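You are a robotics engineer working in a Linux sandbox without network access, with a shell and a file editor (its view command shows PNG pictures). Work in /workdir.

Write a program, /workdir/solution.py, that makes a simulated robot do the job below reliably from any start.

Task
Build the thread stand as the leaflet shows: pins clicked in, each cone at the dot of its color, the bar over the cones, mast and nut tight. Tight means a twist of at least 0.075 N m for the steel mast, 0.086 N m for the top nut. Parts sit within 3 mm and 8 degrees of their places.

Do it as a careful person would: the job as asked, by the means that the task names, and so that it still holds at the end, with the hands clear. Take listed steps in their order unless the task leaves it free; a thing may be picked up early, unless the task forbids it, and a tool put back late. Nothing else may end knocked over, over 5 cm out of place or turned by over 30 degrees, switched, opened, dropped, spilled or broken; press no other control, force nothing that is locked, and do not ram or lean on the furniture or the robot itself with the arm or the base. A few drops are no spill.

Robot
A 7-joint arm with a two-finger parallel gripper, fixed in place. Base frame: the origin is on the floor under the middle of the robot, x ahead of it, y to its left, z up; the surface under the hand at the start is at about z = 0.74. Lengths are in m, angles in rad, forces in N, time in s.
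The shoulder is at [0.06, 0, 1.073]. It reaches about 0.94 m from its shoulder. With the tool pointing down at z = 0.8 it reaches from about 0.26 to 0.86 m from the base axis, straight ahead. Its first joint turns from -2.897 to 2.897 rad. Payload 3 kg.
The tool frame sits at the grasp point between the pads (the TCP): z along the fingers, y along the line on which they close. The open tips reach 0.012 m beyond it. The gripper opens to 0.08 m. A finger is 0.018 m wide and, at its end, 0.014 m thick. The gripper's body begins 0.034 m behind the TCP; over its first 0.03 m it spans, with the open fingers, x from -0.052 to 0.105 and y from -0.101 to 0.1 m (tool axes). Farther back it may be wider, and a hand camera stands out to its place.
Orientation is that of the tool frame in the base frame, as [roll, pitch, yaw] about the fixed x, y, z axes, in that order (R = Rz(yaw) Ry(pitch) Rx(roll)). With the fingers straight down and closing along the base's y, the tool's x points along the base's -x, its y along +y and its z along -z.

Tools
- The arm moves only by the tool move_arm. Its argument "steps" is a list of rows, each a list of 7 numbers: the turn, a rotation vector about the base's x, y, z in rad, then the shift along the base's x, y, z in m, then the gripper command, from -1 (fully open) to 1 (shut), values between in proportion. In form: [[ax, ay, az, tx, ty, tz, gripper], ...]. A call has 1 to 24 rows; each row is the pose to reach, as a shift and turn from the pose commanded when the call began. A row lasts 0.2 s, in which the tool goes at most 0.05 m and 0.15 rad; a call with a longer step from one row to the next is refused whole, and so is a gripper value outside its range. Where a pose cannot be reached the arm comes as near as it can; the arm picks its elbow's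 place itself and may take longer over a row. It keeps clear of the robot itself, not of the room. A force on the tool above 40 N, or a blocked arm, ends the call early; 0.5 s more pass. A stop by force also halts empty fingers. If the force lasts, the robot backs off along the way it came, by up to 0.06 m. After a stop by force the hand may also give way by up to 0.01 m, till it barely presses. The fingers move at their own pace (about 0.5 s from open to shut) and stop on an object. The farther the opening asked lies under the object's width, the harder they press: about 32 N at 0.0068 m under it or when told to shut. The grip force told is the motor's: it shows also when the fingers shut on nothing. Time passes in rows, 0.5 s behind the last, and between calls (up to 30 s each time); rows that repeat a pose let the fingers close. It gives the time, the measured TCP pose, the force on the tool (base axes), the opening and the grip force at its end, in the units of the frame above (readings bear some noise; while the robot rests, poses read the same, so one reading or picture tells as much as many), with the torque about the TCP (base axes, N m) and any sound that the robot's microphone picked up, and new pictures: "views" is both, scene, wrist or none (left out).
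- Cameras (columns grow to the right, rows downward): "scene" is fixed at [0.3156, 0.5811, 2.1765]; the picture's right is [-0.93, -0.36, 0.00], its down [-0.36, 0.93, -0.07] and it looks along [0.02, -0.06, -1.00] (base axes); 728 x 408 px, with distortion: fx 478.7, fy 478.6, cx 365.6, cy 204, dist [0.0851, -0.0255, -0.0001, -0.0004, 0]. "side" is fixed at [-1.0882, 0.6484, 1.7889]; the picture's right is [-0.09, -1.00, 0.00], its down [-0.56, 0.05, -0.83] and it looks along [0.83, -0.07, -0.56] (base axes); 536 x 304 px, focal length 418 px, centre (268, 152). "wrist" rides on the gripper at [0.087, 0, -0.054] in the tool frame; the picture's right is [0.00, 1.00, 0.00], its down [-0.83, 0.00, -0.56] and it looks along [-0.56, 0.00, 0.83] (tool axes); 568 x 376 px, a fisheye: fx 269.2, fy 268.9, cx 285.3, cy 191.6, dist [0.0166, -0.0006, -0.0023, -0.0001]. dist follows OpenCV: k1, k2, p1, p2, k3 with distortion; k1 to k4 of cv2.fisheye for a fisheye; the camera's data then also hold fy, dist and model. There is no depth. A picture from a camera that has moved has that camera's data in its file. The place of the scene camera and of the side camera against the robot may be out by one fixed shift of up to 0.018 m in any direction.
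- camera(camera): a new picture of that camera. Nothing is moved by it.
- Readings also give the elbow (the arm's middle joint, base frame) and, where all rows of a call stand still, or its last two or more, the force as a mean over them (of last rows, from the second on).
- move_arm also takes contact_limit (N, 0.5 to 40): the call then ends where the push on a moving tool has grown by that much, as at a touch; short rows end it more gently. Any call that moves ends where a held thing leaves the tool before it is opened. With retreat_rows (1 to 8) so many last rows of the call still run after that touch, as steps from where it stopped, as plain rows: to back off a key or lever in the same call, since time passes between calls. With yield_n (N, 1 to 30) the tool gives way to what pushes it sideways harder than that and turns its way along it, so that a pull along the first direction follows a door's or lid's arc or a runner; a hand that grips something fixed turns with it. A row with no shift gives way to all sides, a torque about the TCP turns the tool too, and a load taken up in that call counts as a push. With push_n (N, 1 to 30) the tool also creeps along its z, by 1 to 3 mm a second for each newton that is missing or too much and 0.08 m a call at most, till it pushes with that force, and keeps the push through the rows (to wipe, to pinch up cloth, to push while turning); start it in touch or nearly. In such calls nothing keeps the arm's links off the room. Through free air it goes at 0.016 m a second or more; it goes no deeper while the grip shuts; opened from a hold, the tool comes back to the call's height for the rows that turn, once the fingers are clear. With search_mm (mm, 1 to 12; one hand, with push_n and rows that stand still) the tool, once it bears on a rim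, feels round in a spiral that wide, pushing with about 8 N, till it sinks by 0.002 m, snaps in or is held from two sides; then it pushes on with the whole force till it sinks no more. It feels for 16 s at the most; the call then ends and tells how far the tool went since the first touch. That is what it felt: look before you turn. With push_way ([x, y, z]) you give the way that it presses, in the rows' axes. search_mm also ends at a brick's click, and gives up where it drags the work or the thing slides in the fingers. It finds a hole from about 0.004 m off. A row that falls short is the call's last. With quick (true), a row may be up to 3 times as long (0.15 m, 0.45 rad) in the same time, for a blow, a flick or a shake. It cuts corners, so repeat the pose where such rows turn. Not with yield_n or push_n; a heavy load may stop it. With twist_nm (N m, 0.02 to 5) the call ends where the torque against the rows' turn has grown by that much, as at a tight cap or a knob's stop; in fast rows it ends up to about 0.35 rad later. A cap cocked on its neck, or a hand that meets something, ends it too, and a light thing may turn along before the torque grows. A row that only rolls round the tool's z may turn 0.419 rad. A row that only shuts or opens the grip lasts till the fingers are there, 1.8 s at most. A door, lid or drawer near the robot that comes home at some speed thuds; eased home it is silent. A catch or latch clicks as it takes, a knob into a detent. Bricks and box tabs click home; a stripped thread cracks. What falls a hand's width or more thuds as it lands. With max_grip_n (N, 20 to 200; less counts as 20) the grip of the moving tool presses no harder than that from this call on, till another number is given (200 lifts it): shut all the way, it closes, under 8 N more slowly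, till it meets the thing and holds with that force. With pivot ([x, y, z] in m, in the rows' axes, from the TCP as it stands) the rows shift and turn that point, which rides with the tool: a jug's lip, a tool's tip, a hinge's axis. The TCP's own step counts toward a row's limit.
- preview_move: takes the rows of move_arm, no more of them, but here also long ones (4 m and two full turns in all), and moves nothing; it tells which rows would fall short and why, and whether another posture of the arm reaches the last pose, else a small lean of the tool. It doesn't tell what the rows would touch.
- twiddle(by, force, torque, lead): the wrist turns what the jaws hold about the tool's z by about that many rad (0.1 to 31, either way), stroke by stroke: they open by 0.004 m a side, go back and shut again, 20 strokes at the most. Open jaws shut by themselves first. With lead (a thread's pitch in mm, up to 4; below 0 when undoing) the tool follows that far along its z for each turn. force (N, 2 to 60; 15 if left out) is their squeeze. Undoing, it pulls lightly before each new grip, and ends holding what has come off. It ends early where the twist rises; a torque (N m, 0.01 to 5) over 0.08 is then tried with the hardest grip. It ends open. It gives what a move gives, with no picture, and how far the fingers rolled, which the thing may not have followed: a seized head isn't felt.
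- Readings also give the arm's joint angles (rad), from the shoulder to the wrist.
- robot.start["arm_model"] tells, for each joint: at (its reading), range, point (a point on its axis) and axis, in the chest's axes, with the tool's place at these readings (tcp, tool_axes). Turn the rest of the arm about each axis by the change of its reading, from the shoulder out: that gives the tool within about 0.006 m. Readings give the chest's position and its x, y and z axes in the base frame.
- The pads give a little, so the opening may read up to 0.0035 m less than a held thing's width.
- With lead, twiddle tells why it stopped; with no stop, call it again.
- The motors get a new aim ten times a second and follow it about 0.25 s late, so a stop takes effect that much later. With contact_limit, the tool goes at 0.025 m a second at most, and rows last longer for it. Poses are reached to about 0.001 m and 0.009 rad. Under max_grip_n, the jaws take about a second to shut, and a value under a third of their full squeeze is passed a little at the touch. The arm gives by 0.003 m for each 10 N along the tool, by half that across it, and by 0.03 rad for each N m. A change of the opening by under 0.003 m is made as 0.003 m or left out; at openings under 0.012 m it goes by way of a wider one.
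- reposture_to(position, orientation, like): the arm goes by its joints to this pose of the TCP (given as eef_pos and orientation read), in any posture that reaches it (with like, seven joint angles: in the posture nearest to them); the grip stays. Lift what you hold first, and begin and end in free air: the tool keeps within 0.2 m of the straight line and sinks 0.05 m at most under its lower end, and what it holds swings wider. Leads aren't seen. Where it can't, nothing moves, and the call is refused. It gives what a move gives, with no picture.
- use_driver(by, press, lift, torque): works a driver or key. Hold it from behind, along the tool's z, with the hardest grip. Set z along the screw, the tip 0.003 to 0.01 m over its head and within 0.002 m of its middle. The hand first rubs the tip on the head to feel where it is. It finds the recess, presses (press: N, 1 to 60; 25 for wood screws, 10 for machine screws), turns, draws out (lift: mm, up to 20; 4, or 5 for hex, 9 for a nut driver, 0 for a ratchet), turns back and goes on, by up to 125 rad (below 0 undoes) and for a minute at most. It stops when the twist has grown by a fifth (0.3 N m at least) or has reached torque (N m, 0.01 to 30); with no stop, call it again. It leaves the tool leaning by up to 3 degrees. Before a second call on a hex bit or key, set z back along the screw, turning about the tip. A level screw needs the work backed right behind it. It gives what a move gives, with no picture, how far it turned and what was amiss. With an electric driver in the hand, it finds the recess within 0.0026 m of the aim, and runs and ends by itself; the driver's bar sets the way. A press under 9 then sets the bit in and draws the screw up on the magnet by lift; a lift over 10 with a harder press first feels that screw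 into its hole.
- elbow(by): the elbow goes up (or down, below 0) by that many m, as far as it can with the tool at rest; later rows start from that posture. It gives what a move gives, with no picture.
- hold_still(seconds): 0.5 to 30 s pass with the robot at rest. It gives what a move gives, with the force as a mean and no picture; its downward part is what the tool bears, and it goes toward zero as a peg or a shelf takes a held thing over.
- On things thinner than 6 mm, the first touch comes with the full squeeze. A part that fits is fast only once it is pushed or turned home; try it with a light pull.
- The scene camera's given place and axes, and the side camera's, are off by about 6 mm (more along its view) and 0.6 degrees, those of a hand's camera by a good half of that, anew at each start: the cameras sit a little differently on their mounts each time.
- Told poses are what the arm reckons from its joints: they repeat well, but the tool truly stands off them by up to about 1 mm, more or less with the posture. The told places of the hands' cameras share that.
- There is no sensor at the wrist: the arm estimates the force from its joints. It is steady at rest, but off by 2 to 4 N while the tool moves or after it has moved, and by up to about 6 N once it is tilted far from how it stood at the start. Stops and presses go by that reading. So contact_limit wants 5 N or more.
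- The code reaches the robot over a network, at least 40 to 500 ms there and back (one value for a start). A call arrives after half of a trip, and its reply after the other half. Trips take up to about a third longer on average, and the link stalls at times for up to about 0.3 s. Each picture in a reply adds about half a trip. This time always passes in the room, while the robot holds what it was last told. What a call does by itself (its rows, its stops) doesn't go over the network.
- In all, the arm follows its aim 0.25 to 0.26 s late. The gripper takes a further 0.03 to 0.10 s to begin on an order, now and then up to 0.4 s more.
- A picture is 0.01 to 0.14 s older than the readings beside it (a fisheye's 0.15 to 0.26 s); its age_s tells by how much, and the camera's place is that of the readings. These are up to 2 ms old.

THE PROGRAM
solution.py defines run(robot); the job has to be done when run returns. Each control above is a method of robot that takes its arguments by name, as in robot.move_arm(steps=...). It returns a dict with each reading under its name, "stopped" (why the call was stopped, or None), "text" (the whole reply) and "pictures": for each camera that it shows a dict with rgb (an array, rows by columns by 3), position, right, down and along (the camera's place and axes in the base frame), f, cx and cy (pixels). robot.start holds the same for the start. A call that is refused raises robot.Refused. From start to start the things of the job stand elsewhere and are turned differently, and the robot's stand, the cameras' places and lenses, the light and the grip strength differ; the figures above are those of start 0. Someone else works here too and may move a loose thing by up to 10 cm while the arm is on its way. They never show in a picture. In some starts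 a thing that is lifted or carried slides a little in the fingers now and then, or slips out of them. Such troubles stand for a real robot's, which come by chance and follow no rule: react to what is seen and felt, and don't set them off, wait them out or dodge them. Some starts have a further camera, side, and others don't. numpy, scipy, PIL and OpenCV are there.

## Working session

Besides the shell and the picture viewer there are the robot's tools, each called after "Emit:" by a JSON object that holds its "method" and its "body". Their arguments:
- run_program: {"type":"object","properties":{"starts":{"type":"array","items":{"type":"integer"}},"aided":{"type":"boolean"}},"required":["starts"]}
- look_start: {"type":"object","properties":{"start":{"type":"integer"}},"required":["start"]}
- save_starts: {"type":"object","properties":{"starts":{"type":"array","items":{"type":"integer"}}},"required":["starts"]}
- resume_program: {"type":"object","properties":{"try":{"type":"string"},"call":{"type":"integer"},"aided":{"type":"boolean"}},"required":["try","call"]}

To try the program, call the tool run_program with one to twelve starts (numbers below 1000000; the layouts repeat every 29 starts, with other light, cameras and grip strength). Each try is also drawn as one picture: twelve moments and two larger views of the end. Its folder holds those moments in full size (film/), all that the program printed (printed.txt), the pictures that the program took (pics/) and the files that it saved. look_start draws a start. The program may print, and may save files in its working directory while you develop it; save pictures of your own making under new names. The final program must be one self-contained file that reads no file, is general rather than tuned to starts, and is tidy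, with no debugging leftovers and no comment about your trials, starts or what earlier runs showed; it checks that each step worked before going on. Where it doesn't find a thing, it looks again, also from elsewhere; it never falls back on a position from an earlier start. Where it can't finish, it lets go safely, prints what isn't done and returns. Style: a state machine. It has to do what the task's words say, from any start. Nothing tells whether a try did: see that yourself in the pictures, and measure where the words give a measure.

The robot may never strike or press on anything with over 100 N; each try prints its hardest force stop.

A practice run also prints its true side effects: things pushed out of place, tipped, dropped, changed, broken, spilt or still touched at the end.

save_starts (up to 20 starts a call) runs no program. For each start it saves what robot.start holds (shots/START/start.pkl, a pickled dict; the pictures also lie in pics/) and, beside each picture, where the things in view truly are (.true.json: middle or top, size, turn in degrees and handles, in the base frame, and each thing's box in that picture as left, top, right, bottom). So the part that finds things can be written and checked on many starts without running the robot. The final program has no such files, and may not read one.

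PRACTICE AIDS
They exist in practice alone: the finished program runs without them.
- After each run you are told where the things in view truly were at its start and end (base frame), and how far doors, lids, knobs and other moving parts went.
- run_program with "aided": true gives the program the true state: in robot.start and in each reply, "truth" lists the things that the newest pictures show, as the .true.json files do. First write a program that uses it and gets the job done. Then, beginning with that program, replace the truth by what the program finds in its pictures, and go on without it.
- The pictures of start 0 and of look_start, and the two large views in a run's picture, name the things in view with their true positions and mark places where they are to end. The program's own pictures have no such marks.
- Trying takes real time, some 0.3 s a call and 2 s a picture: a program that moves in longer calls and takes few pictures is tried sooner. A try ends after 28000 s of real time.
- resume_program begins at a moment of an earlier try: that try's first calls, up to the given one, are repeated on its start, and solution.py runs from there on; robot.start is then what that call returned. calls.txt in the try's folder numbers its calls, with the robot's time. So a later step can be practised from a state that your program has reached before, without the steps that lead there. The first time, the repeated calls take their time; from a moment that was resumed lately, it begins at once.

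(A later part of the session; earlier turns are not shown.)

```bash
cd /workdir && cat src/h_build.py | sed -n 1,480p
```

```text
# ---------------------------------------------------------------- the job

class State(Enum):
    EXPLORE = auto()
    SURVEY = auto()
    SEEK = auto()
    CHOOSE = auto()
    DRAG = auto()
    INSPECT = auto()
    PICK = auto()
    CARRY = auto()
    FIT = auto()
    PRESS_HOME = auto()
    PUSH_DOWN = auto()
    TIGHTEN = auto()
    VERIFY = auto()
    ALIGN = auto()
    SET_DOWN = auto()
    RECOVER = auto()
    FINISH = auto()
    END = auto()


@dataclass
class Job:
    """One part on its way: to a station on the base, or (station None) to a handier spot on the table."""
    thing: Thing
    station: float
    pick: Pose
    place: Pose


class Builder:
    SURVEY_HEIGHT, LOOK_HEIGHT = 1.12, 1.05
    WIDEST_AZIMUTH = 2.05
    STEEPEST = np.radians(67)   # tilt of the hand, to stand a fallen part up
    FAR = 0.85                  # from the shoulder; beyond it, any step that a part comes nearer is a gain
    FAIR = 0.25                 # the merit of a job that needs no preparing
    MOST_SETBACKS = 12          # in a row, with no part fitted in between
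    MOST_ALIGNMENTS = 6

    def __init__(self, robot):
        self.arm = Arm(robot)
        self.planner = Planner(robot.start)
        self.scene = Scene()
        self.scene.table = table_colour(robot.start["pictures"]["wrist"])
        self.span = None            # the azimuths between which the table lies
        self.tour = []              # the poses from which the table was first seen, with their views
        self.views = []             # of the latest survey
        self.job = self.load = None
        self.felt = None            # the pixels that a pad filled when it was taken
        self.foreseen = []          # parts for which it is settled whether they can wait where they are
        self.spares_shifted = []    # where spare cones were put that stood in the way
        self.vain_grips = []        # where the jaws got hold of nothing
        self.screwed = 0.0          # how far the latest thread has gone in
        self.alignments = 0
        self.setbacks = 0

    def run(self, state=State.EXPLORE):
        while state is not State.END:
            CHECKPOINT(self, state)
            try:
                state = getattr(self, state.name.lower())()
            except (Setback, self.arm.robot.Refused, ValueError) as setback:
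                print(f"{state.name.lower()}: {setback}")
                self.setbacks += 1
                state = State.END if state is State.FINISH else State.RECOVER
        left = [f"{len(self.scene.open_places(kind))} x {kind}" for kind in ORDER if self.scene.open_places(kind)]
        left += [f"tightening the {self.scene.slack}"] * bool(self.scene.slack)
        left += ["turning the bar over the cones"] * bool(abs(self.scene.skew) > np.radians(8))
        print("Not done: " + ", ".join(left) if left else "The stand is built.")

    # ---- going

    def holding(self):
        if self.load.kind == "pad":
            return self.arm.feels_grip()
        return self.arm.width > HANDLING[self.load.kind].width - 0.005

    def check_hold(self):
        if self.load and not self.holding():
            self.arm.line(rest=4)
            if not self.holding():
                kind, self.load = self.load.kind, None
                raise Setback(f"the {kind} slipped out of the fingers")

    def travel(self, goal, **options):
        """Takes the hand to a pose by a free way, and makes sure that the load has come along."""
        if goal is None:
            raise Setback("no free place in reach for the hand")
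        stopped = None
        for _ in range(3):
            if stopped == Arm.FELL_SHORT or self.arm.twisted():
                self.unwind()
            legs = self.planner.route(self.arm.pose, goal, self.scene.obstacles(), self.arm.opening, self.load)
            stopped = self.arm.follow(legs, **options)
            self.check_hold()
            if not stopped:
                return
            if stopped != Arm.FELL_SHORT and "left the tool" not in stopped:
                break
        raise Setback(f"stopped on the way ({stopped})")

    def rise(self):
        """Goes straight up as far as the arm reaches, then to where it is above everything."""
        self.arm.ease_wrist(*self.planner.roll_range)
        pose = self.arm.pose
        z = max(pose.position[2], self.SURVEY_HEIGHT + (np.linalg.norm(self.load.foot) if self.load else 0.0))
        self.arm.line(self.planner.ceiling(pose, z).position, step=0.02, contact_limit=30)
        high = self.planner.within_reach(pose.at_height(z))
        if high:
            self.arm.line(high.position, step=0.02)
        return self.arm.position[2] > z - 0.03

    def unwind(self):
        """Gives the joints room again."""
        DBG('   ** unwind', self.arm.joints)
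        if self.rise():
            azimuth = np.clip(self.planner.polar(self.arm.position)[1], -self.WIDEST_AZIMUTH, self.WIDEST_AZIMUTH)
            position = self.planner.cartesian(0.6, azimuth, self.arm.position[2] + 0.03)
            tilt = np.clip(self.arm.pose.tilt, -0.5, 0.3) if self.load else 0.0
            self.arm.straighten(self.planner.within_reach(Pose(position, azimuth, tilt)))
        DBG('   ** unwound', self.arm.joints)

    # ---- looking

    def view(self):
        return View(self.arm.reply["pictures"]["wrist"], self.scene.mount, self.scene.table,
                    0.0 if self.load else self.arm.width)

    def look_from(self, pose):
        self.travel(pose, views="wrist")
        return self.view()

    def viewpoint(self, point, grip, z, slant, aside=0.0):
        return self.planner.viewpoint(point, grip, z, slant, aside, self.scene.obstacles(), self.arm.opening, self.load)

    def viewpoints(self, centre, points, grip, z, obstacles):
        """Poses near the grip that look at the centre, those first that have the most of the points in view."""
        options = []
        for turn, slant, aside in itertools.product((0, 0.7, -0.7, 1.5, -1.5), (0.3, 0.55), (0, 0.07, -0.07)):
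            pose = self.viewpoint(centre, replace(grip, yaw=grip.yaw + turn), z, slant, aside)
            if pose and self.planner.suits(pose):
                seen = sum(would_see(pose, point, obstacles, self.load) for point in points)
                options.append((seen + 3 - 0.8 * abs(turn) - 3 * abs(aside) - slant, pose))
        return ranked(options)

    def lookout(self, azimuth, outer=False):
        azimuth = np.clip(azimuth, -self.WIDEST_AZIMUTH, self.WIDEST_AZIMUTH)
        return Pose(self.planner.cartesian(0.73 if outer else 0.46, azimuth, self.SURVEY_HEIGHT),
                    azimuth, 0.0 if outer else -0.15)

    def arc(self, step, outer):
        """Lookouts from one end of the table to the other, which are other ones after each setback."""
        count = int(np.ptp(self.span) / step) + 2 + self.setbacks % 3
        return [self.lookout(azimuth, outer) for azimuth in np.linspace(*self.span, count)]

    # ---- states: getting to know the table

    def explore(self):
        """Follows the table to both its ends, finds the base and calibrates the camera on it."""
        def has_table(view, azimuth):
            line = np.array([self.planner.cartesian(radius, azimuth, TABLE) for radius in np.arange(0.4, 0.85, 0.01)])
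            return (np.abs(view.sample(line)[:, 1:]).max(1) < 0.12).sum() >= 8

        scene, step = self.scene, 0.33 - 0.04 * (self.setbacks % 3)
        self.arm.line(lift(self.arm.position[:2], self.SURVEY_HEIGHT))
        first = self.planner.polar(self.arm.position)[1]
        inner = {first: self.look_from(self.lookout(first))}
        for way in (step, -step):
            azimuth = first
            while azimuth * np.sign(way) < self.WIDEST_AZIMUTH - 0.15 and has_table(inner[azimuth], azimuth + way):
                azimuth += way
                inner[azimuth] = self.look_from(self.lookout(azimuth))
        scene.table = np.median([table_colour(view.picture) for view in inner.values()], 0)
        self.span = np.clip([min(inner) - step / 2, max(inner) + step / 2], -self.WIDEST_AZIMUTH, self.WIDEST_AZIMUTH)
        tour = [(self.lookout(azimuth), View(inner[azimuth].picture, scene.mount, scene.table))
                for azimuth in sorted(inner, reverse=True)]
        tour += [(pose, self.look_from(pose)) for pose in self.arc(0.25, outer=True)]

        base = scene.find_base([view for _, view in tour])
        if not base:
            raise Setback("the base is not to be seen")
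        centre, azimuth = lift(base.xy, PLATE), self.planner.polar(base.xy)[1]
        for turn, tilt, slant in ((-1.4, 0, 0.3), (0, 0, 0.3), (1.5, 0, 0.3), (1.5, -0.35, 0.6), (3.0, 0, 0.3)):
            pose = self.viewpoint(centre, Pose(centre, azimuth + turn, tilt), 1.04, slant)
            tour.append((pose, self.look_from(pose)))
        views = [view for _, view in tour]
        scene.calibrate(views, base)
        DBG('mount', scene.mount[:3] * 1e3, np.degrees(scene.mount[3:]), 'views', len(views), 'az', np.degrees(self.span))
        scene.map(views)
        self.tour, scene.kit = tour, [replace(thing) for thing in scene.loose]
        SURVEYED(self)
        return State.CHOOSE

    def survey(self):
        """Looks over the whole table again, from where it was first seen; if setbacks go on, from elsewhere too."""
        self.arm.opening = 0.08
        self.views = []
        for pose, earlier in self.tour:
            self.views.append(self.look_from(pose))
            self.views[-1].earlier = earlier
        if self.setbacks > 2:
            self.views += [self.look_from(pose) for pose in self.arc(0.25, outer=self.setbacks % 2)]
        self.scene.map(self.views)
        self.scene.take_stock(self.views)
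        SURVEYED(self)
        return State.SEEK if self.scene.caught_pad(self.views) is None else State.PUSH_DOWN

    def close_views(self, thing):
        """Looks at a thing from nearby and from all sides."""
        z, views = max(thing.top + 0.065, thing.middle[2] + 0.7 * HEIGHT[thing.kind]), []
        self.scene.loose.append(thing)
        try:
            for turn in (-1.2, 0.0, 1.3, 2.6):
                pose = self.viewpoint(thing.middle, Pose(None, self.planner.polar(thing.xy)[1] + turn), z, 0.3)
                if pose:
                    views.append(self.look_from(pose))
        finally:
            self.scene.loose.remove(thing)
        return views

    def locate(self, part):
        """The missing part as close views show it lying, or None. Places that were tried in vain count less."""
        if part.kind == "pin" and (pin := self.scene.stuck_pin(self.views, part)):
            return pin
        fits = []
        for guess in self.scene.seek(self.views, part):
            evidence, found = self.scene.refit(self.close_views(guess), guess)
            DBG('  close', PIC())
            tries = sum(np.linalg.norm(guess.middle - place) < 0.04 for place in self.vain_grips)
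            fits.append((evidence * 0.75 ** tries, found))
            if fits[-1][0] > 0.35:
                break
        evidence, found = best_of(fits)
        return found if evidence > 0.25 else None

    def seek(self):
        """Finds out where and how the parts lie that the survey did not find standing on the table."""
        scene = self.scene
        for nut in scene.candidates("nut", 0.0) if scene.step == "nut" else ():
            # From afar, the nut looks much the same on its side or on its head.
            scene.loose.remove(nut)
            evidence, found = scene.refit(self.close_views(nut), replace(nut, origin=nut))
            scene.loose.append(found if evidence > 0.25 and found.lean > 1.0 else nut)
        for part in scene.missing():
            if part.kind in ("bar", "nut") and part.kind == scene.step and self.look_at_fitted(part.kind, 0.0):
                scene.put_on_base(part.kind, 0.0)
            elif part.kind in PROFILE and (found := self.locate(part)):
                if found.kind == "mast" and not found.lean and np.linalg.norm(found.xy - scene.base.xy) < 0.006:
                    scene.put_on_base("mast", 0.0)
                else:
                    scene.loose.append(found)
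        return State.CHOOSE

    # ---- states: deciding

    @staticmethod
    def opening(thing, yaw):
        """How wide the jaws are, to pass round the thing with the hand at that yaw."""
        return HANDLING[thing.kind].opening + 0.028 * abs(np.sin(thing.lean) * np.sin(yaw - thing.yaw))

    def lying_grips(self, thing, obstacles):
        """The ways to hold a fallen part. A rod may be taken aslant if it has room to swing as the jaws shut."""
        grips, everything = [], np.r_[obstacles, balls(thing)]
        for rank, point in enumerate(thing.on_axis(LYING_HOLDS[thing.kind])):
            floor = self.scene.floor(point[:2])
            walls = obstacles[obstacles[:, 2] > floor]
            for turn in np.radians(np.arange(-90, 90, 15)):
                slant = abs(np.sin(thing.lean) * np.sin(turn))
                may_swing = thing.kind in RODS and swings_freely(thing, point[:2], turn, walls)
                if slant >= (0.75 if may_swing else 0.3 if thing.kind == "pad" else 0.09):
                    continue
                for yaw in (thing.yaw + turn, thing.yaw + turn + np.pi):
                    opening = self.opening(thing, yaw)
                    found = self.planner.grips(point, [yaw], everything, opening, 0.04, floor=floor)
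                    grips += [((1 - slant) * 0.95 ** rank * merit, pose) for merit, pose in found
                              if merit and not between_jaws(pose, opening, walls)]
        return grips

    def pick_grips(self, thing, obstacles, thorough=False):
        """The ways to hold the thing where it is. A thorough search also takes a pad short of its middle."""
        if thing.lean:
            return self.lying_grips(thing, obstacles)
        handling = HANDLING[thing.kind]
        yaws = np.r_[Planner.YAWS, Planner.YAWS + np.radians(5)] if thorough else Planner.YAWS
        return self.planner.grips(lift(thing.xy, thing.foot + handling.hold_at),
                                  thing.yaw + np.array([0, np.pi]) if thing.kind == "bar" else yaws,
                                  obstacles, handling.opening, 0.04, floor=max(thing.foot, TABLE),
                                  insets=(0.0, 0.003, 0.006) if thorough and thing.kind == "pad" else (0.0,))

    def place_grips(self, kind, station, scene, but=None):
        handling, base = HANDLING[kind], scene.base
        yaws = base.yaw + (np.array([0, np.pi]) if kind == "bar" else Planner.YAWS)
        return self.planner.grips(lift(base.at(station), handling.release + handling.hold_at), yaws,
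                                  scene.obstacles(but, station), handling.opening,
                                  handling.entry - handling.release + 0.022, 1.5 if kind in THREAD_PITCH else 0.0)

    @staticmethod
    def match(thing, station, picks, places):
        """The best job that takes the thing and leaves it with the hand at one and the same tilt."""
        lean_cost = 2.0 if thing.kind in THREAD_PITCH else 0.3
        return best_of((a * b / (1 + lean_cost * abs(pick.tilt)), Job(thing, station, pick, place))
                       for (a, pick), (b, place) in zip(picks, places))

    def choose(self):
        """Settles which part goes where next, and how the hand stands at both ends."""
        scene, kind = self.scene, self.scene.step
        self.planner.daring = 0.001 * np.clip(self.setbacks - 1, 0, 5)
        bar_can_turn = "nut" in (kind, scene.slack) and self.alignments < self.MOST_ALIGNMENTS
        if bar_can_turn and abs(scene.skew) > np.radians(2.5):
            return State.ALIGN
        if scene.slack:
            return State.TIGHTEN
        for thing in scene.loose:
            if thing.lean:
                if self.plan_righting(thing):
                    return State.PICK
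                if self.plan_clearing(thing, 0.0):
                    return State.INSPECT
                if self.plan_drag(thing, 0.0):
                    return State.DRAG
        if kind is None:
            return State.FINISH
        if self.plan_ahead():
            return State.INSPECT
        stations = scene.open_places(kind)
        things = list(dict.fromkeys(thing for x in stations for thing in scene.candidates(kind, x)))
        if not things:
            raise Setback(f"no {kind} is to be seen")
        picks = {thing: self.pick_grips(thing, scene.obstacles(but=thing)) for thing in things}
        places = {x: self.place_grips(kind, x, scene, things[0] if len(things) == 1 else None) for x in stations}
        jobs = {(thing, x): self.match(thing, x, picks[thing], places[x])
                for x in stations for thing in scene.candidates(kind, x)}
        pairings = itertools.permutations(things + [None] * (len(stations) - len(things)), len(stations))
        chosen = max(([jobs[pair] for pair in zip(pairing, stations) if pair in jobs] for pairing in pairings),
                     key=lambda chosen: sum(np.log(1 + 1000 * merit) for merit, _ in chosen))
        merit, self.job = next((option for option in chosen if option[0] > self.FAIR), best_of(chosen))
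        if merit <= self.FAIR:
            for thing in (thing for thing in things if thing.foot != IN_RACK):
                ease = best_of(picks[thing])[0]
                if picks[thing] and self.plan_relay(thing, scene, merit):
                    return State.INSPECT
                if ease < 0.5 and self.plan_drag(thing, ease):
                    return State.DRAG
                if ease < 0.5 and self.plan_clearing(thing, ease):
                    return State.INSPECT
        if merit == 0:
            raise Setback(f"the hand has no room to take a {kind} to its place")
        CHOSEN(self, merit)
        return State.INSPECT

    def plan_righting(self, thing):
        """Plans to stand a fallen part up: a rod in its place on the base, any other part on the table.

        Where the hand cannot tilt that far, the part is left leaning so little that it tips upright by
        itself. Failing that, it is laid at a handier spot, on its side if that can be done.
        """
        scene, kind, others = self.scene, thing.kind, self.scene.obstacles(but=thing)
        handling = HANDLING[kind]
        holds = [(ease, pick, Load.of(thing, pick.position, pick.axes))
                 for ease, pick in sorted(self.lying_grips(thing, others), key=lambda grip: -grip[0])]
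        spots = [spot.xy for spot in scene.free_spots(thing) if 0.42 < self.planner.polar(spot.xy)[0] < 0.74]
        spots = spots[:3] + spots[3:100:16]

        def resting(load, xy, yaw, lean):
            return load.pose(thing.rested(xy, TABLE, yaw, lean)).over(TABLE)

        @functools.cache
        def able(lean):
            """The easiest holds with which the hand can give the part that lean."""
            poses = [resting(load, thing.xy, 0.0, lean) for _, _, load in holds]
            return [hold for hold, pose in zip(holds, poses)
                    if abs(pose.tilt) < self.STEEPEST and pose.lowest > TABLE + 0.002][:24]

        def in_place():
            x = min(STATIONS, key=lambda x: np.linalg.norm(scene.base.at(x) - thing.xy))
            for ease, pick, load in holds:
                place = load.pose(Thing(kind, thing.xy, pick.yaw, handling.release))
                merit = self.planner.merit(place, others, handling.opening, 0.05)
                yield ease * merit * np.cos(place.tilt), Job(thing, x, pick, place)

        def to_base():
            for (ease, pick, load), x, yaw in itertools.product(able(0.0), scene.open_places(kind), Planner.YAWS):
                place = load.pose(Thing(kind, scene.base.at(x), yaw, handling.release))
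                merit = self.planner.merit(place, others, handling.opening, 0.05)
                yield ease * merit * np.cos(place.tilt), Job(thing, x, pick, place)

        def to_table(lean):
            for sign, (rank, xy), yaw in itertools.product((1, -1), enumerate(spots), Planner.YAWS[::3]):
                onward = Pose(lift(xy, TABLE + 0.03), yaw + np.pi * (sign < 0), -0.6)
                handy = self.planner.merit(onward, others, handling.opening, 0.04) ** 2 if lean > 1.5 else 1.0
                for ease, pick, load in able(sign * lean) if handy else ():
                    place = resting(load, xy, yaw, sign * lean)
                    merit = self.planner.merit(place, others, handling.opening, 0.04, load=load)
                    yield ease * merit * handy * 0.93 ** rank, Job(thing, None, pick, place)

        tipping = np.arctan(2 * RADIUS[kind] / HEIGHT[kind])
        ways = [to_base()] if kind in RODS else [to_table(share * tipping) for share in (0.0, 0.25, 0.45, 0.65)]
        leans = [*(LYING[kind] + np.arange(0, 0.45, 0.1)), np.pi] if thing.lean > 2.3 else [LYING[kind]]
        ways += [to_table(lean) for lean in leans]
        for way in [in_place(), *ways] if thing.foot == IN_HOLE else ways:
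            merit, job = best_of(way)
            if merit > 0.03:
                self.job = job
                CHOSEN(self, merit)
                return True
        return False

    def plan_ahead(self):
        """Plans to move a part while that is still easy, if the growing stand would bar the way to it."""
        for thing in self.scene.loose:
            if thing.kind in SIGHT_HEIGHT and thing not in self.foreseen and self.scene.wanted(thing):
                self.foreseen.append(thing)
                if thing.kind != self.scene.step:
                    then = self.scene.ahead(thing.kind)
                    ease = best_of(self.pick_grips(thing, then.obstacles(but=thing)))[0]
                    DBG('  ahead', thing.kind, thing.xy, ease) if ease < 0.5 else None
                    if ease < 0.3 and self.plan_relay(thing, then, ease + 0.1):
                        return True
        return False

    def plan_relay(self, thing, then, to_beat):
        """Plans to set the thing down at a spot where it is easier to take in the scene as it is then."""
        kind, others, later = thing.kind, self.scene.obstacles(but=thing), then.obstacles(but=thing)
        picks = self.pick_grips(thing, others, thorough=True)
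        ease = best_of(picks)[0]
        if kind == "bar" or ease < to_beat + 0.1:
            return False
        ends = [self.place_grips(kind, x, then) for x in then.open_places(kind) if thing in then.candidates(kind, x)]
        if max(best_of(places)[0] for places in ends) < to_beat + 0.2:
            return False
        spots = [spot for spot in self.scene.free_spots(thing) if 0.52 < self.planner.polar(spot.xy)[0] < 0.76]
        for spot in spots[:120:3]:
            merit, job = self.match(thing, None, picks, self.pick_grips(spot, others))
            if merit > 0.5 * ease:
                grips = self.pick_grips(spot, later)
                onward = max(self.match(thing, None, grips, places)[0] for places in ends)
                if onward > max(to_beat + 0.1, self.FAIR) and best_of(grips)[0] > 0.6:
                    self.job = job
                    CHOSEN(self, merit)
                    return True
        return False

    def plan_slide(self, moved, starts, opening, ways, longest, outcome, least):
        """Plans the straight move of a thing, by one of the poses, whose outcome is best and over least."""
        others, best = self.scene.obstacles(but=moved), (least, None)
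        for spot in self.scene.slides(moved, ways, longest):
            stroke = self.planner.stroke(starts, spot.xy - moved.xy, others, opening)
            if stroke:
                best = best_of([best, (outcome(spot), stroke)])
            if best[0] > 0.75:
                break
        if best[1]:
            self.job = Job(moved, None, *best[1])
            CHOSEN(self, -best[0])
        return bool(best[1])

    def plan_clearing(self, thing, ease):
        """Plans to set a neighbour aside if that makes room for the hand; a spare cone by a little, and once."""
        scene = self.scene
        for other in scene.loose:
            shifted = any(np.linalg.norm(other.xy - xy) < 0.015 for xy in self.spares_shifted)
            near = other is not thing and np.linalg.norm(other.xy - thing.middle[:2]) < 0.25
            if shifted or not near or other.lean or other.kind not in SIGHT_HEIGHT:
                continue
            rest = [standing for standing in scene.things(but=thing) if standing is not other]

            def outcome(*spot):
                return best_of(self.pick_grips(thing, cloud([*rest, *spot])))[0]

            starts = ranked(self.pick_grips(other, scene.obstacles(but=other)))
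            if outcome() > ease + 0.2 and self.plan_slide(other, starts, HANDLING[other.kind].opening, circle(16),
                                                          0.12 if scene.wanted(other) else 0.03, outcome, ease + 0.15):
                if not scene.wanted(other):
                    self.spares_shifted.append(self.job.place.position[:2])
                return True
        return False
```

```bash
cd /workdir && cat src/g_scene.py
```

```text
# ---------------------------------------------------------------- what is where

class Scene:
    """The map of the table, and what the pictures say about it."""

    def __init__(self):
        self.mount = np.zeros(6)    # the camera's calibration
        self.table = self.white = self.dots = None      # colours
        self.base = self.rack = self.leaflet = None
        self.kit = []               # the loose things as they were first seen
        self.loose = []             # parts that are still to be taken, and the spare cones
        self.fitted = []            # (kind, station) of what is on the base
        self.slack = None           # the kind of part that sits on its thread, and is not tight yet
        self.skew = 0.0             # of the bar on the mast, from the row of cones
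        self.missed = []            # things that a single view failed to show
        self.outline = None         # of the table top

    def open_places(self, kind):
        return sorted((x for x in PLACES[kind] if (kind, x) not in self.fitted), key=abs)

    @property
    def step(self):
        """The kind of part that the leaflet asks for next."""
        return next((kind for kind in ORDER if self.open_places(kind)), None)

    def seated(self, kind, station):
        return Thing(kind, self.base.at(station), self.base.yaw + self.skew * (kind == "bar"), HANDLING[kind].seat)

    def put_on_base(self, kind, station):
        self.fitted.append((kind, station))
        self.slack = kind if kind in THREAD_PITCH else None

    def doubt_last(self):
        """Takes the part last put on the base off the map."""
        self.fitted.pop()
        self.slack = None

    def things(self, but=None, but_station=None):
        standing = [thing for thing in (self.base, self.rack, self.leaflet, *self.loose) if thing and thing is not but]
        return standing + [self.seated(kind, x) for kind, x in self.fitted if x != but_station]

    def obstacles(self, but=None, but_station=None):
        return cloud(self.things(but, but_station))

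    def candidates(self, kind, station):
        """The upright, loose parts that would do for the station."""
        things = [thing for thing in self.loose if thing.kind == kind and not thing.lean]
        if kind != "cone" or not things:
            return things
        gaps = [colour_gap(cone.colour - self.white, self.dots[station] - self.white) for cone in things]
        return [things[np.argmin(gaps)]] if min(gaps) < 0.3 else []

    def wanted(self, thing):
        """Whether the loose thing is one of the parts that go on the stand."""
        return any(thing in self.candidates(thing.kind, x) for x in self.open_places(thing.kind))

    def ahead(self, kind):
        """The scene as it will be when the turn of this kind of part comes."""
        earlier, scene = ORDER[:ORDER.index(kind)], copy.copy(self)
        scene.fitted = self.fitted + [(step, x) for step in earlier for x in self.open_places(step)]
        scene.loose = [thing for thing in self.loose if thing.kind not in earlier or not self.wanted(thing)]
        return scene

    # ---- the base

    def landmarks(self):
        """The points by which the base can be told."""
        holes = [lift(self.base.at(x), PLATE) for x in self.open_places("pin")]
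        return holes + [lift(self.base.at(x, DOT_OFFSET), PLATE) for x in STATIONS]

    def marks(self, view, base, reach):
        return base_marks(view, base, reach, self.open_places("pin"))

    def track_base(self, view):
        """Brings the base's place up to date from the marks in the view. False if they aren't there."""
        marks = self.marks(view, self.base, 0.006)
        fitted = fit_rigid(self.base, marks)
        shifts = np.array([xy - self.base.at(*own) for own, xy in marks]).reshape(-1, 2)
        DBG('  base', len(marks), np.r_[(fitted.xy - self.base.xy) * 1e3, np.degrees(wrap(fitted.yaw - self.base.yaw))] if fitted else (shifts * 1e3).round(1).tolist())
        turn = wrap(fitted.yaw - self.base.yaw) if fitted else 0.0
        if abs(turn) > np.radians(1):
            self.base = fitted
        elif fitted or len(marks) >= 2 and np.ptp(shifts, axis=0).max() < 0.0015:
            self.base = replace(self.base, xy=self.base.xy + np.median(shifts, 0), yaw=self.base.yaw + 0.2 * turn)
        else:
            return len(marks) == 1 and np.linalg.norm(shifts) < 0.0015
        return True

    def measure_base(self, views, base):
        for reach in (0.012, 0.004):
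            base = base and fit_rigid(base, [mark for view in views for mark in self.marks(view, base, reach)])
        return base

    def find_base(self, views):
        base = find_long(Plan(views, PLATE), "base", least=0.08)
        return base and orient_base(views, base)

    def calibrate(self, views, base):
        calibration = calibrate(views, base, self.mount)
        if not calibration:
            raise Setback("the camera could not be calibrated on the base")
        self.mount, self.base = calibration
        self.white = plate_colour(views, self.base, 0.09, 0.03)
        self.dots = {x: plate_colour(views, self.base, x, DOT_OFFSET) for x in STATIONS}

    # ---- the other things

    def map(self, views):
        """Finds everything on the table anew."""
        base = self.measure_base(views, self.base) or self.measure_base(views, self.find_base(views))
        if not base:
            raise Setback("the base is not to be seen")
        self.base = base
        top = Plan(views, TABLE)
        self.outline = table_outline(top)
        self.leaflet = self.leaflet or find_long(top, "leaflet", [base])
        rack = find_long(Plan(views, TABLE + HEIGHT["rack"] / 2), "rack")
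        if rack and not (self.rack and np.abs(self.rack.own(rack.at(np.array([-0.1, 0.1])))[:, 1]).max() < 0.008
                         and np.linalg.norm(rack.xy - self.rack.xy) < 0.01):
            self.rack = rack
        bar = find_long(Plan(views, TABLE + HEIGHT["bar"]), "bar", [base]) if self.open_places("bar") else None
        self.loose = [bar] if bar else []
        if self.rack and self.open_places("pin"):
            self.rack, rods = find_rods(views, self.rack, bool(self.open_places("mast")))
            self.loose += rods
        large = [thing for thing in (base, self.rack, self.leaflet, bar) if thing]
        for kind in ("cone", "pad", "holder", "nut"):
            margin = RADIUS[kind] + (0.002 if kind == "pad" else -0.006)
            for thing in find_round(views, kind):
                crowded = any(np.linalg.norm(thing.xy - other.xy) < RADIUS[other.kind] + 0.008
                              for other in self.loose if other.kind in SIGHT_HEIGHT)
                if not crowded and not any(other.covers(thing.xy, margin) for other in large):
                    self.loose.append(thing)
        for thing in self.loose:
            if thing.kind == "cone":
                thing.colour = yarn_colour(views, thing)

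    def take_stock(self, views):
        """Notes the parts that were overlooked at first, those that slid down a pin unseen, and the bar's turn."""
        counts = {kind: len(PLACES[kind]) for kind in ORDER}
        counts["cone"] = sum(thing.kind == "cone" for thing in self.things())       # there are spare ones
        for thing in self.loose:
            known = [part for part in self.kit if part.kind == thing.kind]
            if len(known) < counts[thing.kind] and all(np.linalg.norm(part.xy - thing.xy) > 0.01 for part in known):
                self.kit.append(replace(thing))
        kind = self.step
        for x in self.open_places(kind) if kind in ("pad", "holder", "cone") else ():
            is_missing = any(part.kind == kind for part in self.missing())
            if is_missing and sum(self.sits(view, kind, x) for view in views) >= 2:
                self.put_on_base(kind, x)
        for view in views if not self.open_places("bar") else ():
            if self.track_bar(view):
                break

    def caught_pad(self, views):
        """The station at which a pad hangs on the tip of the pin, or None."""
        for x in self.open_places("pad") if self.step == "pad" else ():
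            ring = lift(self.base.at(x) + 0.015 * circle(12), HANDLING["pad"].entry)
            shares = [np.mean(view.sample(ring)[:, 2] > 0.35) for view in views if faces(view, ring)]
            if len(shares) >= 3 and np.percentile(shares, 30) > 0.6:
                return x
        return None

    # ---- parts that have fallen

    def missing(self):
        """The parts of the kit that are neither on the map nor on the base."""
        def unlike(part, thing):
            return np.linalg.norm((part.colour - thing.colour)[1:] if part.kind == "cone" else part.xy - thing.xy)

        left = list(self.kit)
        for thing in self.loose + [replace(self.seated(kind, x), colour=self.dots.get(x)) for kind, x in self.fitted]:
            twins = [part for part in left if part.kind == thing.kind]
            if twins:
                left.remove(min(twins, key=lambda part: unlike(part, thing)))
        return sorted(left, key=lambda part: ORDER.index(part.kind))

    def vacant(self, points):
        """For each point, whether no known thing is there."""
        free = points[:, 2] > self.floor(points[:, :2], 0.001)
        for thing in self.things():
            if thing.kind in PROFILE:
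                ends = thing.on_axis([0.0, HEIGHT[thing.kind]])
                free &= cylinder_gap(points, *ends, RADIUS[thing.kind]) > 0.002
            elif thing.kind in ("leaflet", "bar"):
                top = np.inf if thing.kind == "leaflet" else thing.top
                level = (thing.foot - 0.002 <= points[:, 2]) & (points[:, 2] <= top + 0.002)
                free &= ~(level & thing.covers(points[:, :2], 0.001))
        return free

    def discount(self, views, part):
        """Has the views pass over the known things that could be taken for the part."""
        alike = [thing for thing in self.things()
                 if thing.kind in PROFILE and (thing.kind in GREYS) == (part.kind in GREYS)]
        for view in views:
            view.discount(alike)

    def stuck_pin(self, views, part):
        """The missing pin, if it stands in one of the holes; there it leans until it is clicked in."""
        steps = np.arange(-0.135, 0.14, 0.01)
        axes = unit(lift(np.dstack(np.meshgrid(steps, steps)).reshape(-1, 2), 1.0))
        seen_open = [own for view in views for own, _ in self.marks(view, self.base, 0.003)]
        self.discount(views, part)
        options = []
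        for hole in (self.base.at(x) for x in self.open_places("pin") if seen_open.count((x, 0.0)) < 3):
            evidence = pose_evidence(views, part, lift(hole, IN_HOLE) + HEIGHT["pin"] / 2 * axes, axes, 0.001)
            x, y, z = unit(np.maximum(evidence - 0.9 * evidence.max(), 1e-9) @ axes)
            pin = Thing("pin", hole, np.arctan2(y, x), IN_HOLE, lean=max(np.arccos(z), 0.001), origin=part)
            options.append((evidence.max(), pin))
        DBG('  stuck', [seen_open.count((x, 0.0)) for x in self.open_places("pin")], [(round(e, 2), np.degrees([t.yaw, t.lean]).round(1).tolist()) for e, t in options])
        evidence, pin = best_of(options)
        return pin if evidence > 0.3 else None

    def traces(self, views, part):
        """Places that have the part's colour now, and did not look so when the table was first seen."""
        low, high = self.outline.min((0, 1)), self.outline.max((0, 1))
        xy = np.dstack(np.meshgrid(*map(np.arange, low, high, [0.003] * 2))).reshape(-1, 2)
        xy = xy[[cv2.pointPolygonTest(self.outline, place, True) > 0.01 for place in xy.tolist()]]
        places = lift(xy, self.floor(xy))
        points = places + min(RADIUS[part.kind], 0.01) * UP
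        colours = np.array([view.sample(points) for view in views if view.earlier])
        votes = (np.nan_to_num(tinted(part, colours)) * [view.is_new(points) for view in views if view.earlier]).sum(0)
        return places[(votes > np.maximum(1.5, 0.25 * np.isfinite(colours[..., 0]).sum(0))) & self.vacant(points)]

    def seek(self, views, part):
        """The poses in which a missing part seems to lie, the likeliest first."""
        part, random = replace(part, origin=part), np.random.default_rng(len(views))
        self.discount(views, part)
        found = self.fit(views, part, self.traces(views, part), random.uniform(-np.pi, np.pi, 15000), random)
        DBG('  seek', part.kind, [(round(e, 2), t.middle.round(3).tolist()) for e, t in found[:3]])
        guesses = []
        for evidence, guess in found:
            apart = all(np.linalg.norm(guess.middle - other.middle) > 0.025 for other in guesses)
            if apart and evidence > max(0.15, 0.6 * found[0][0]):
                guesses.append(guess)
        return guesses[:3]

    def refit(self, views, guess):
        """The evidence and the pose of a fallen part, from close views of where it seemed to be."""
        steps, random = np.arange(-0.024, 0.025, 0.001), np.random.default_rng(len(views))
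        xy = guess.middle[:2] + np.dstack(np.meshgrid(steps, steps)).reshape(-1, 2)
        turns = np.pi * random.integers(2, size=30000) + random.standard_cauchy(30000) * 0.006 / HEIGHT[guess.kind]
        places, yaws = lift(xy, self.floor(xy)), guess.yaw + turns
        self.discount(views, guess)
        evidence, part = best_of(found for softness in (1.0, 0.5)
                                 for found in self.fit(views, guess, places, yaws, random, softness))
        DBG('  refit', evidence, part and (part.middle.round(4).tolist(), np.degrees([part.yaw, part.lean])))
        part = part and self.settle(part)
        if part and upside_down(views, part):
            part = self.settle(part.posed(part.middle, part.yaw + np.pi, np.pi - part.lean))
        return evidence, part

    def fit(self, views, part, places, yaws, random, softness=1.0):
        """Pairs (evidence, part) for the poses at these places that the views bear out, the likeliest first."""
        def allowed(centres, axes):
            belly = np.interp(HEIGHT[part.kind] / 2, *PROFILE[part.kind]) * np.linalg.norm(axes[:, :2], axis=1)
            lowest = [centres + share * HEIGHT[part.kind] * axes - np.outer(belly, UP) for share in (-0.3, 0.0, 0.3)]
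            return (np.all([point[:, 2] > self.floor(point[:, :2], -0.004) - 0.003 for point in lowest], 0)
                    & (centres[:, 2] - underside(part.kind, axes[:, 2]) > TABLE - 0.002)
                    & (tree.query(centres[:, :2])[0] < 0.006) & self.vacant(centres))

        if not len(places):
            return []
        tree = KDTree(places[:, :2])
        centres, axes = resting_poses(part.kind, places, yaws, random)
        if part.lean:
            centres[:500] = part.middle + random.normal(0, 0.002, (500, 3))
            axes[:500] = np.outer(random.choice([-1, 1], 500), part.axis)
        return fit_outline(views, part, centres, axes, allowed, random, softness)

    def settle(self, part):
        """The part resting squarely on what is under it, if its pose is near to that or nothing could prop it."""
        floor, size = self.floor(part.middle[:2]), max(HEIGHT[part.kind], 2 * RADIUS[part.kind])
        if part.kind == "nut" and room(part, self.obstacles()) > 0.003:
            lean = min((0.0, LYING["nut"], np.pi), key=lambda lean: abs(lean - part.lean))
            return part.rested(part.middle[:2], floor, part.yaw, lean)
        if part.lean < 0.1 + 0.002 / size and (part.kind != "pad" or part.foot < floor + 0.004):
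            return part.rested(part.middle[:2], floor, 0.0, 0.0)
        for lean in (LYING[part.kind], np.pi):
            rested = part.rested(part.middle[:2], floor, part.yaw, lean)
            if abs(part.lean - lean) < 0.005 / size and abs(part.middle[2] - rested.middle[2]) < 0.003:
                return rested
        return part

    def floor(self, xy, margin=0.0):
        """The height of what a part would stand on there."""
        on_rack = self.rack.covers(xy, margin) if self.rack else False
        return np.where(on_rack, RACK, np.where(self.base.covers(xy, margin), PLATE, TABLE))

    # ---- what a single view tells

    def sits(self, view, kind, station):
        """Whether the view shows a part of this kind in its place on the base."""
        part = self.seated(kind, station)
        if kind in RODS:
            evidence = rod_evidence([view], part.xy[None], RADIUS[kind], PLATE + 0.015, part.top - 0.025)[0]
            DBG('  rod stands', evidence)
            return evidence > 0.15
        if kind == "bar":
            return self.track_bar(view)
        if kind == "nut":       # its outline may merge with the red cone's, but it hides the black bar round the stud
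            DBG('  nut', view.sample(lift(part.xy + 0.006 * circle(8), part.foot + 0.002))[:, 2].min())
            return bool(np.all(view.sample(lift(part.xy + 0.006 * circle(8), part.foot + 0.002))[:, 2] > 0.3))
        if kind == "pad":
            xy = find_spot(view, part.xy, part.foot + 0.004, RADIUS["pad"], 0.008, REDNESS)
        elif kind == "holder":
            toward = unit(view.position[:2] - part.xy)
            arc = np.array([turn2(angle) @ toward for angle in (-0.7, 0.0, 0.7)])
            felt, cover = view.sample(lift(part.xy + np.multiply.outer([0.023, 0.011], arc), part.foot))[..., 2]
            if np.isfinite(felt).all(): DBG('  holder', felt, cover)
            return bool(np.median(felt) > 0.35 and np.all(np.abs(cover) < 0.25))
        else:
            xy = measure_round(view, part)
        if xy is not None: DBG('  sits', (xy - part.xy) * 1e3)
        return xy is not None and np.linalg.norm(xy - part.xy) < 0.003

    def track_bar(self, view):
        """Brings the turn of the bar on the mast up to date. False if it doesn't show there."""
        for turn in sorted(np.arange(-1.5, 1.55, 0.1), key=abs):
            bar = Thing("bar", self.base.xy, self.base.yaw + self.skew + turn, HANDLING["bar"].seat)
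            bar = fit_rigid(bar, bar_marks(view, bar, 0.008))
            if bar and np.linalg.norm(bar.xy - self.base.xy) < 0.004:
                self.skew = wrap(2 * (bar.yaw - self.base.yaw)) / 2
                return True
        return False

    def shows(self, view, point, thing):
        return faces(view, point) and in_sight(view.position, point, self.obstacles(but=thing), 0.02)

    def gone(self, view, thing):
        """Whether the view shows that the thing is no longer where the map has it."""
        if thing.kind in SIGHT_HEIGHT:
            return (faces(view, lift(thing.xy + 0.03 * circle(8), thing.top))
                    and self.shows(view, lift(thing.xy, thing.top), thing)
                    and measure_round(view, thing) is None and not sightings(view, thing.kind, thing.xy, 0.008))
        if thing.kind == "bar":
            places = thing.at(np.array([-0.135, -0.09, 0.09, 0.135]))
        elif thing.kind == "rack":
            places = thing.at(0.095 * np.array([1, 1, -1, -1]), 0.018 * np.array([1, -1, -1, 1]))
        else:
            return False
        shown = [point for point in lift(places, thing.top) if self.shows(view, point, thing)]
        return len(shown) >= 2 and (material(thing.kind, view.sample(np.array(shown))) < 0.1).sum() >= 2

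    def check(self, view):
        """Raises a setback if something has been moved, unless a survey has already disproved that."""
        for thing in self.things():
            disproved = any(np.linalg.norm(thing.xy - other.xy) < 0.012 for other in self.missed)
            if thing.foot == TABLE and not disproved and self.gone(view, thing):
                self.missed.append(thing)
                raise Setback(f"a {thing.kind} is no longer where it was")

    # ---- room on the table

    def on_table(self, thing):
        corners = thing.at(np.array([-0.14, 0.14])) if thing.kind == "bar" else [thing.xy]
        return all(cv2.pointPolygonTest(self.outline, xy.tolist(), True) > 0.045 for xy in corners)

    def free_spots(self, thing):
        """The round thing as it would stand at each place with room round it, those near its own first."""
        steps, others, home = np.arange(-0.51, 0.5, 0.03), self.obstacles(but=thing), thing.origin or thing
        shifts = sorted(np.dstack(np.meshgrid(steps, steps)).reshape(-1, 2), key=np.linalg.norm)
        moved = [replace(home, xy=home.xy + shift, foot=TABLE) for shift in shifts]
        return [spot for spot in moved if self.on_table(spot) and room(spot, others) > 0.022]

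    def slides(self, thing, ways, longest):
        """The thing as it would rest after each straight slide that meets nothing, the shortest first."""
        others = self.obstacles(but=thing)
        walls = others[others[:, 2] > self.floor(thing.middle[:2])]
        rolls = thing.kind != "pad" and np.sin(thing.lean) > 0.5
        lean = LYING[thing.kind] if rolls else 0.0
        needed = min(0.003, room(thing, walls) - (0.004 if rolls else 0.0005))
        for length in np.arange(0.01, longest + 0.005, 0.01):
            ways = [way for way in ways if room(replace(thing, xy=thing.xy + length * way), walls) > needed]
            moved = [thing.rested(thing.middle[:2] + length * way, TABLE, thing.yaw, lean) for way in ways]
            if round(100 * length) % 3 == 0:
                yield from (spot for spot in moved if self.on_table(spot) and room(spot, others) > needed)
```

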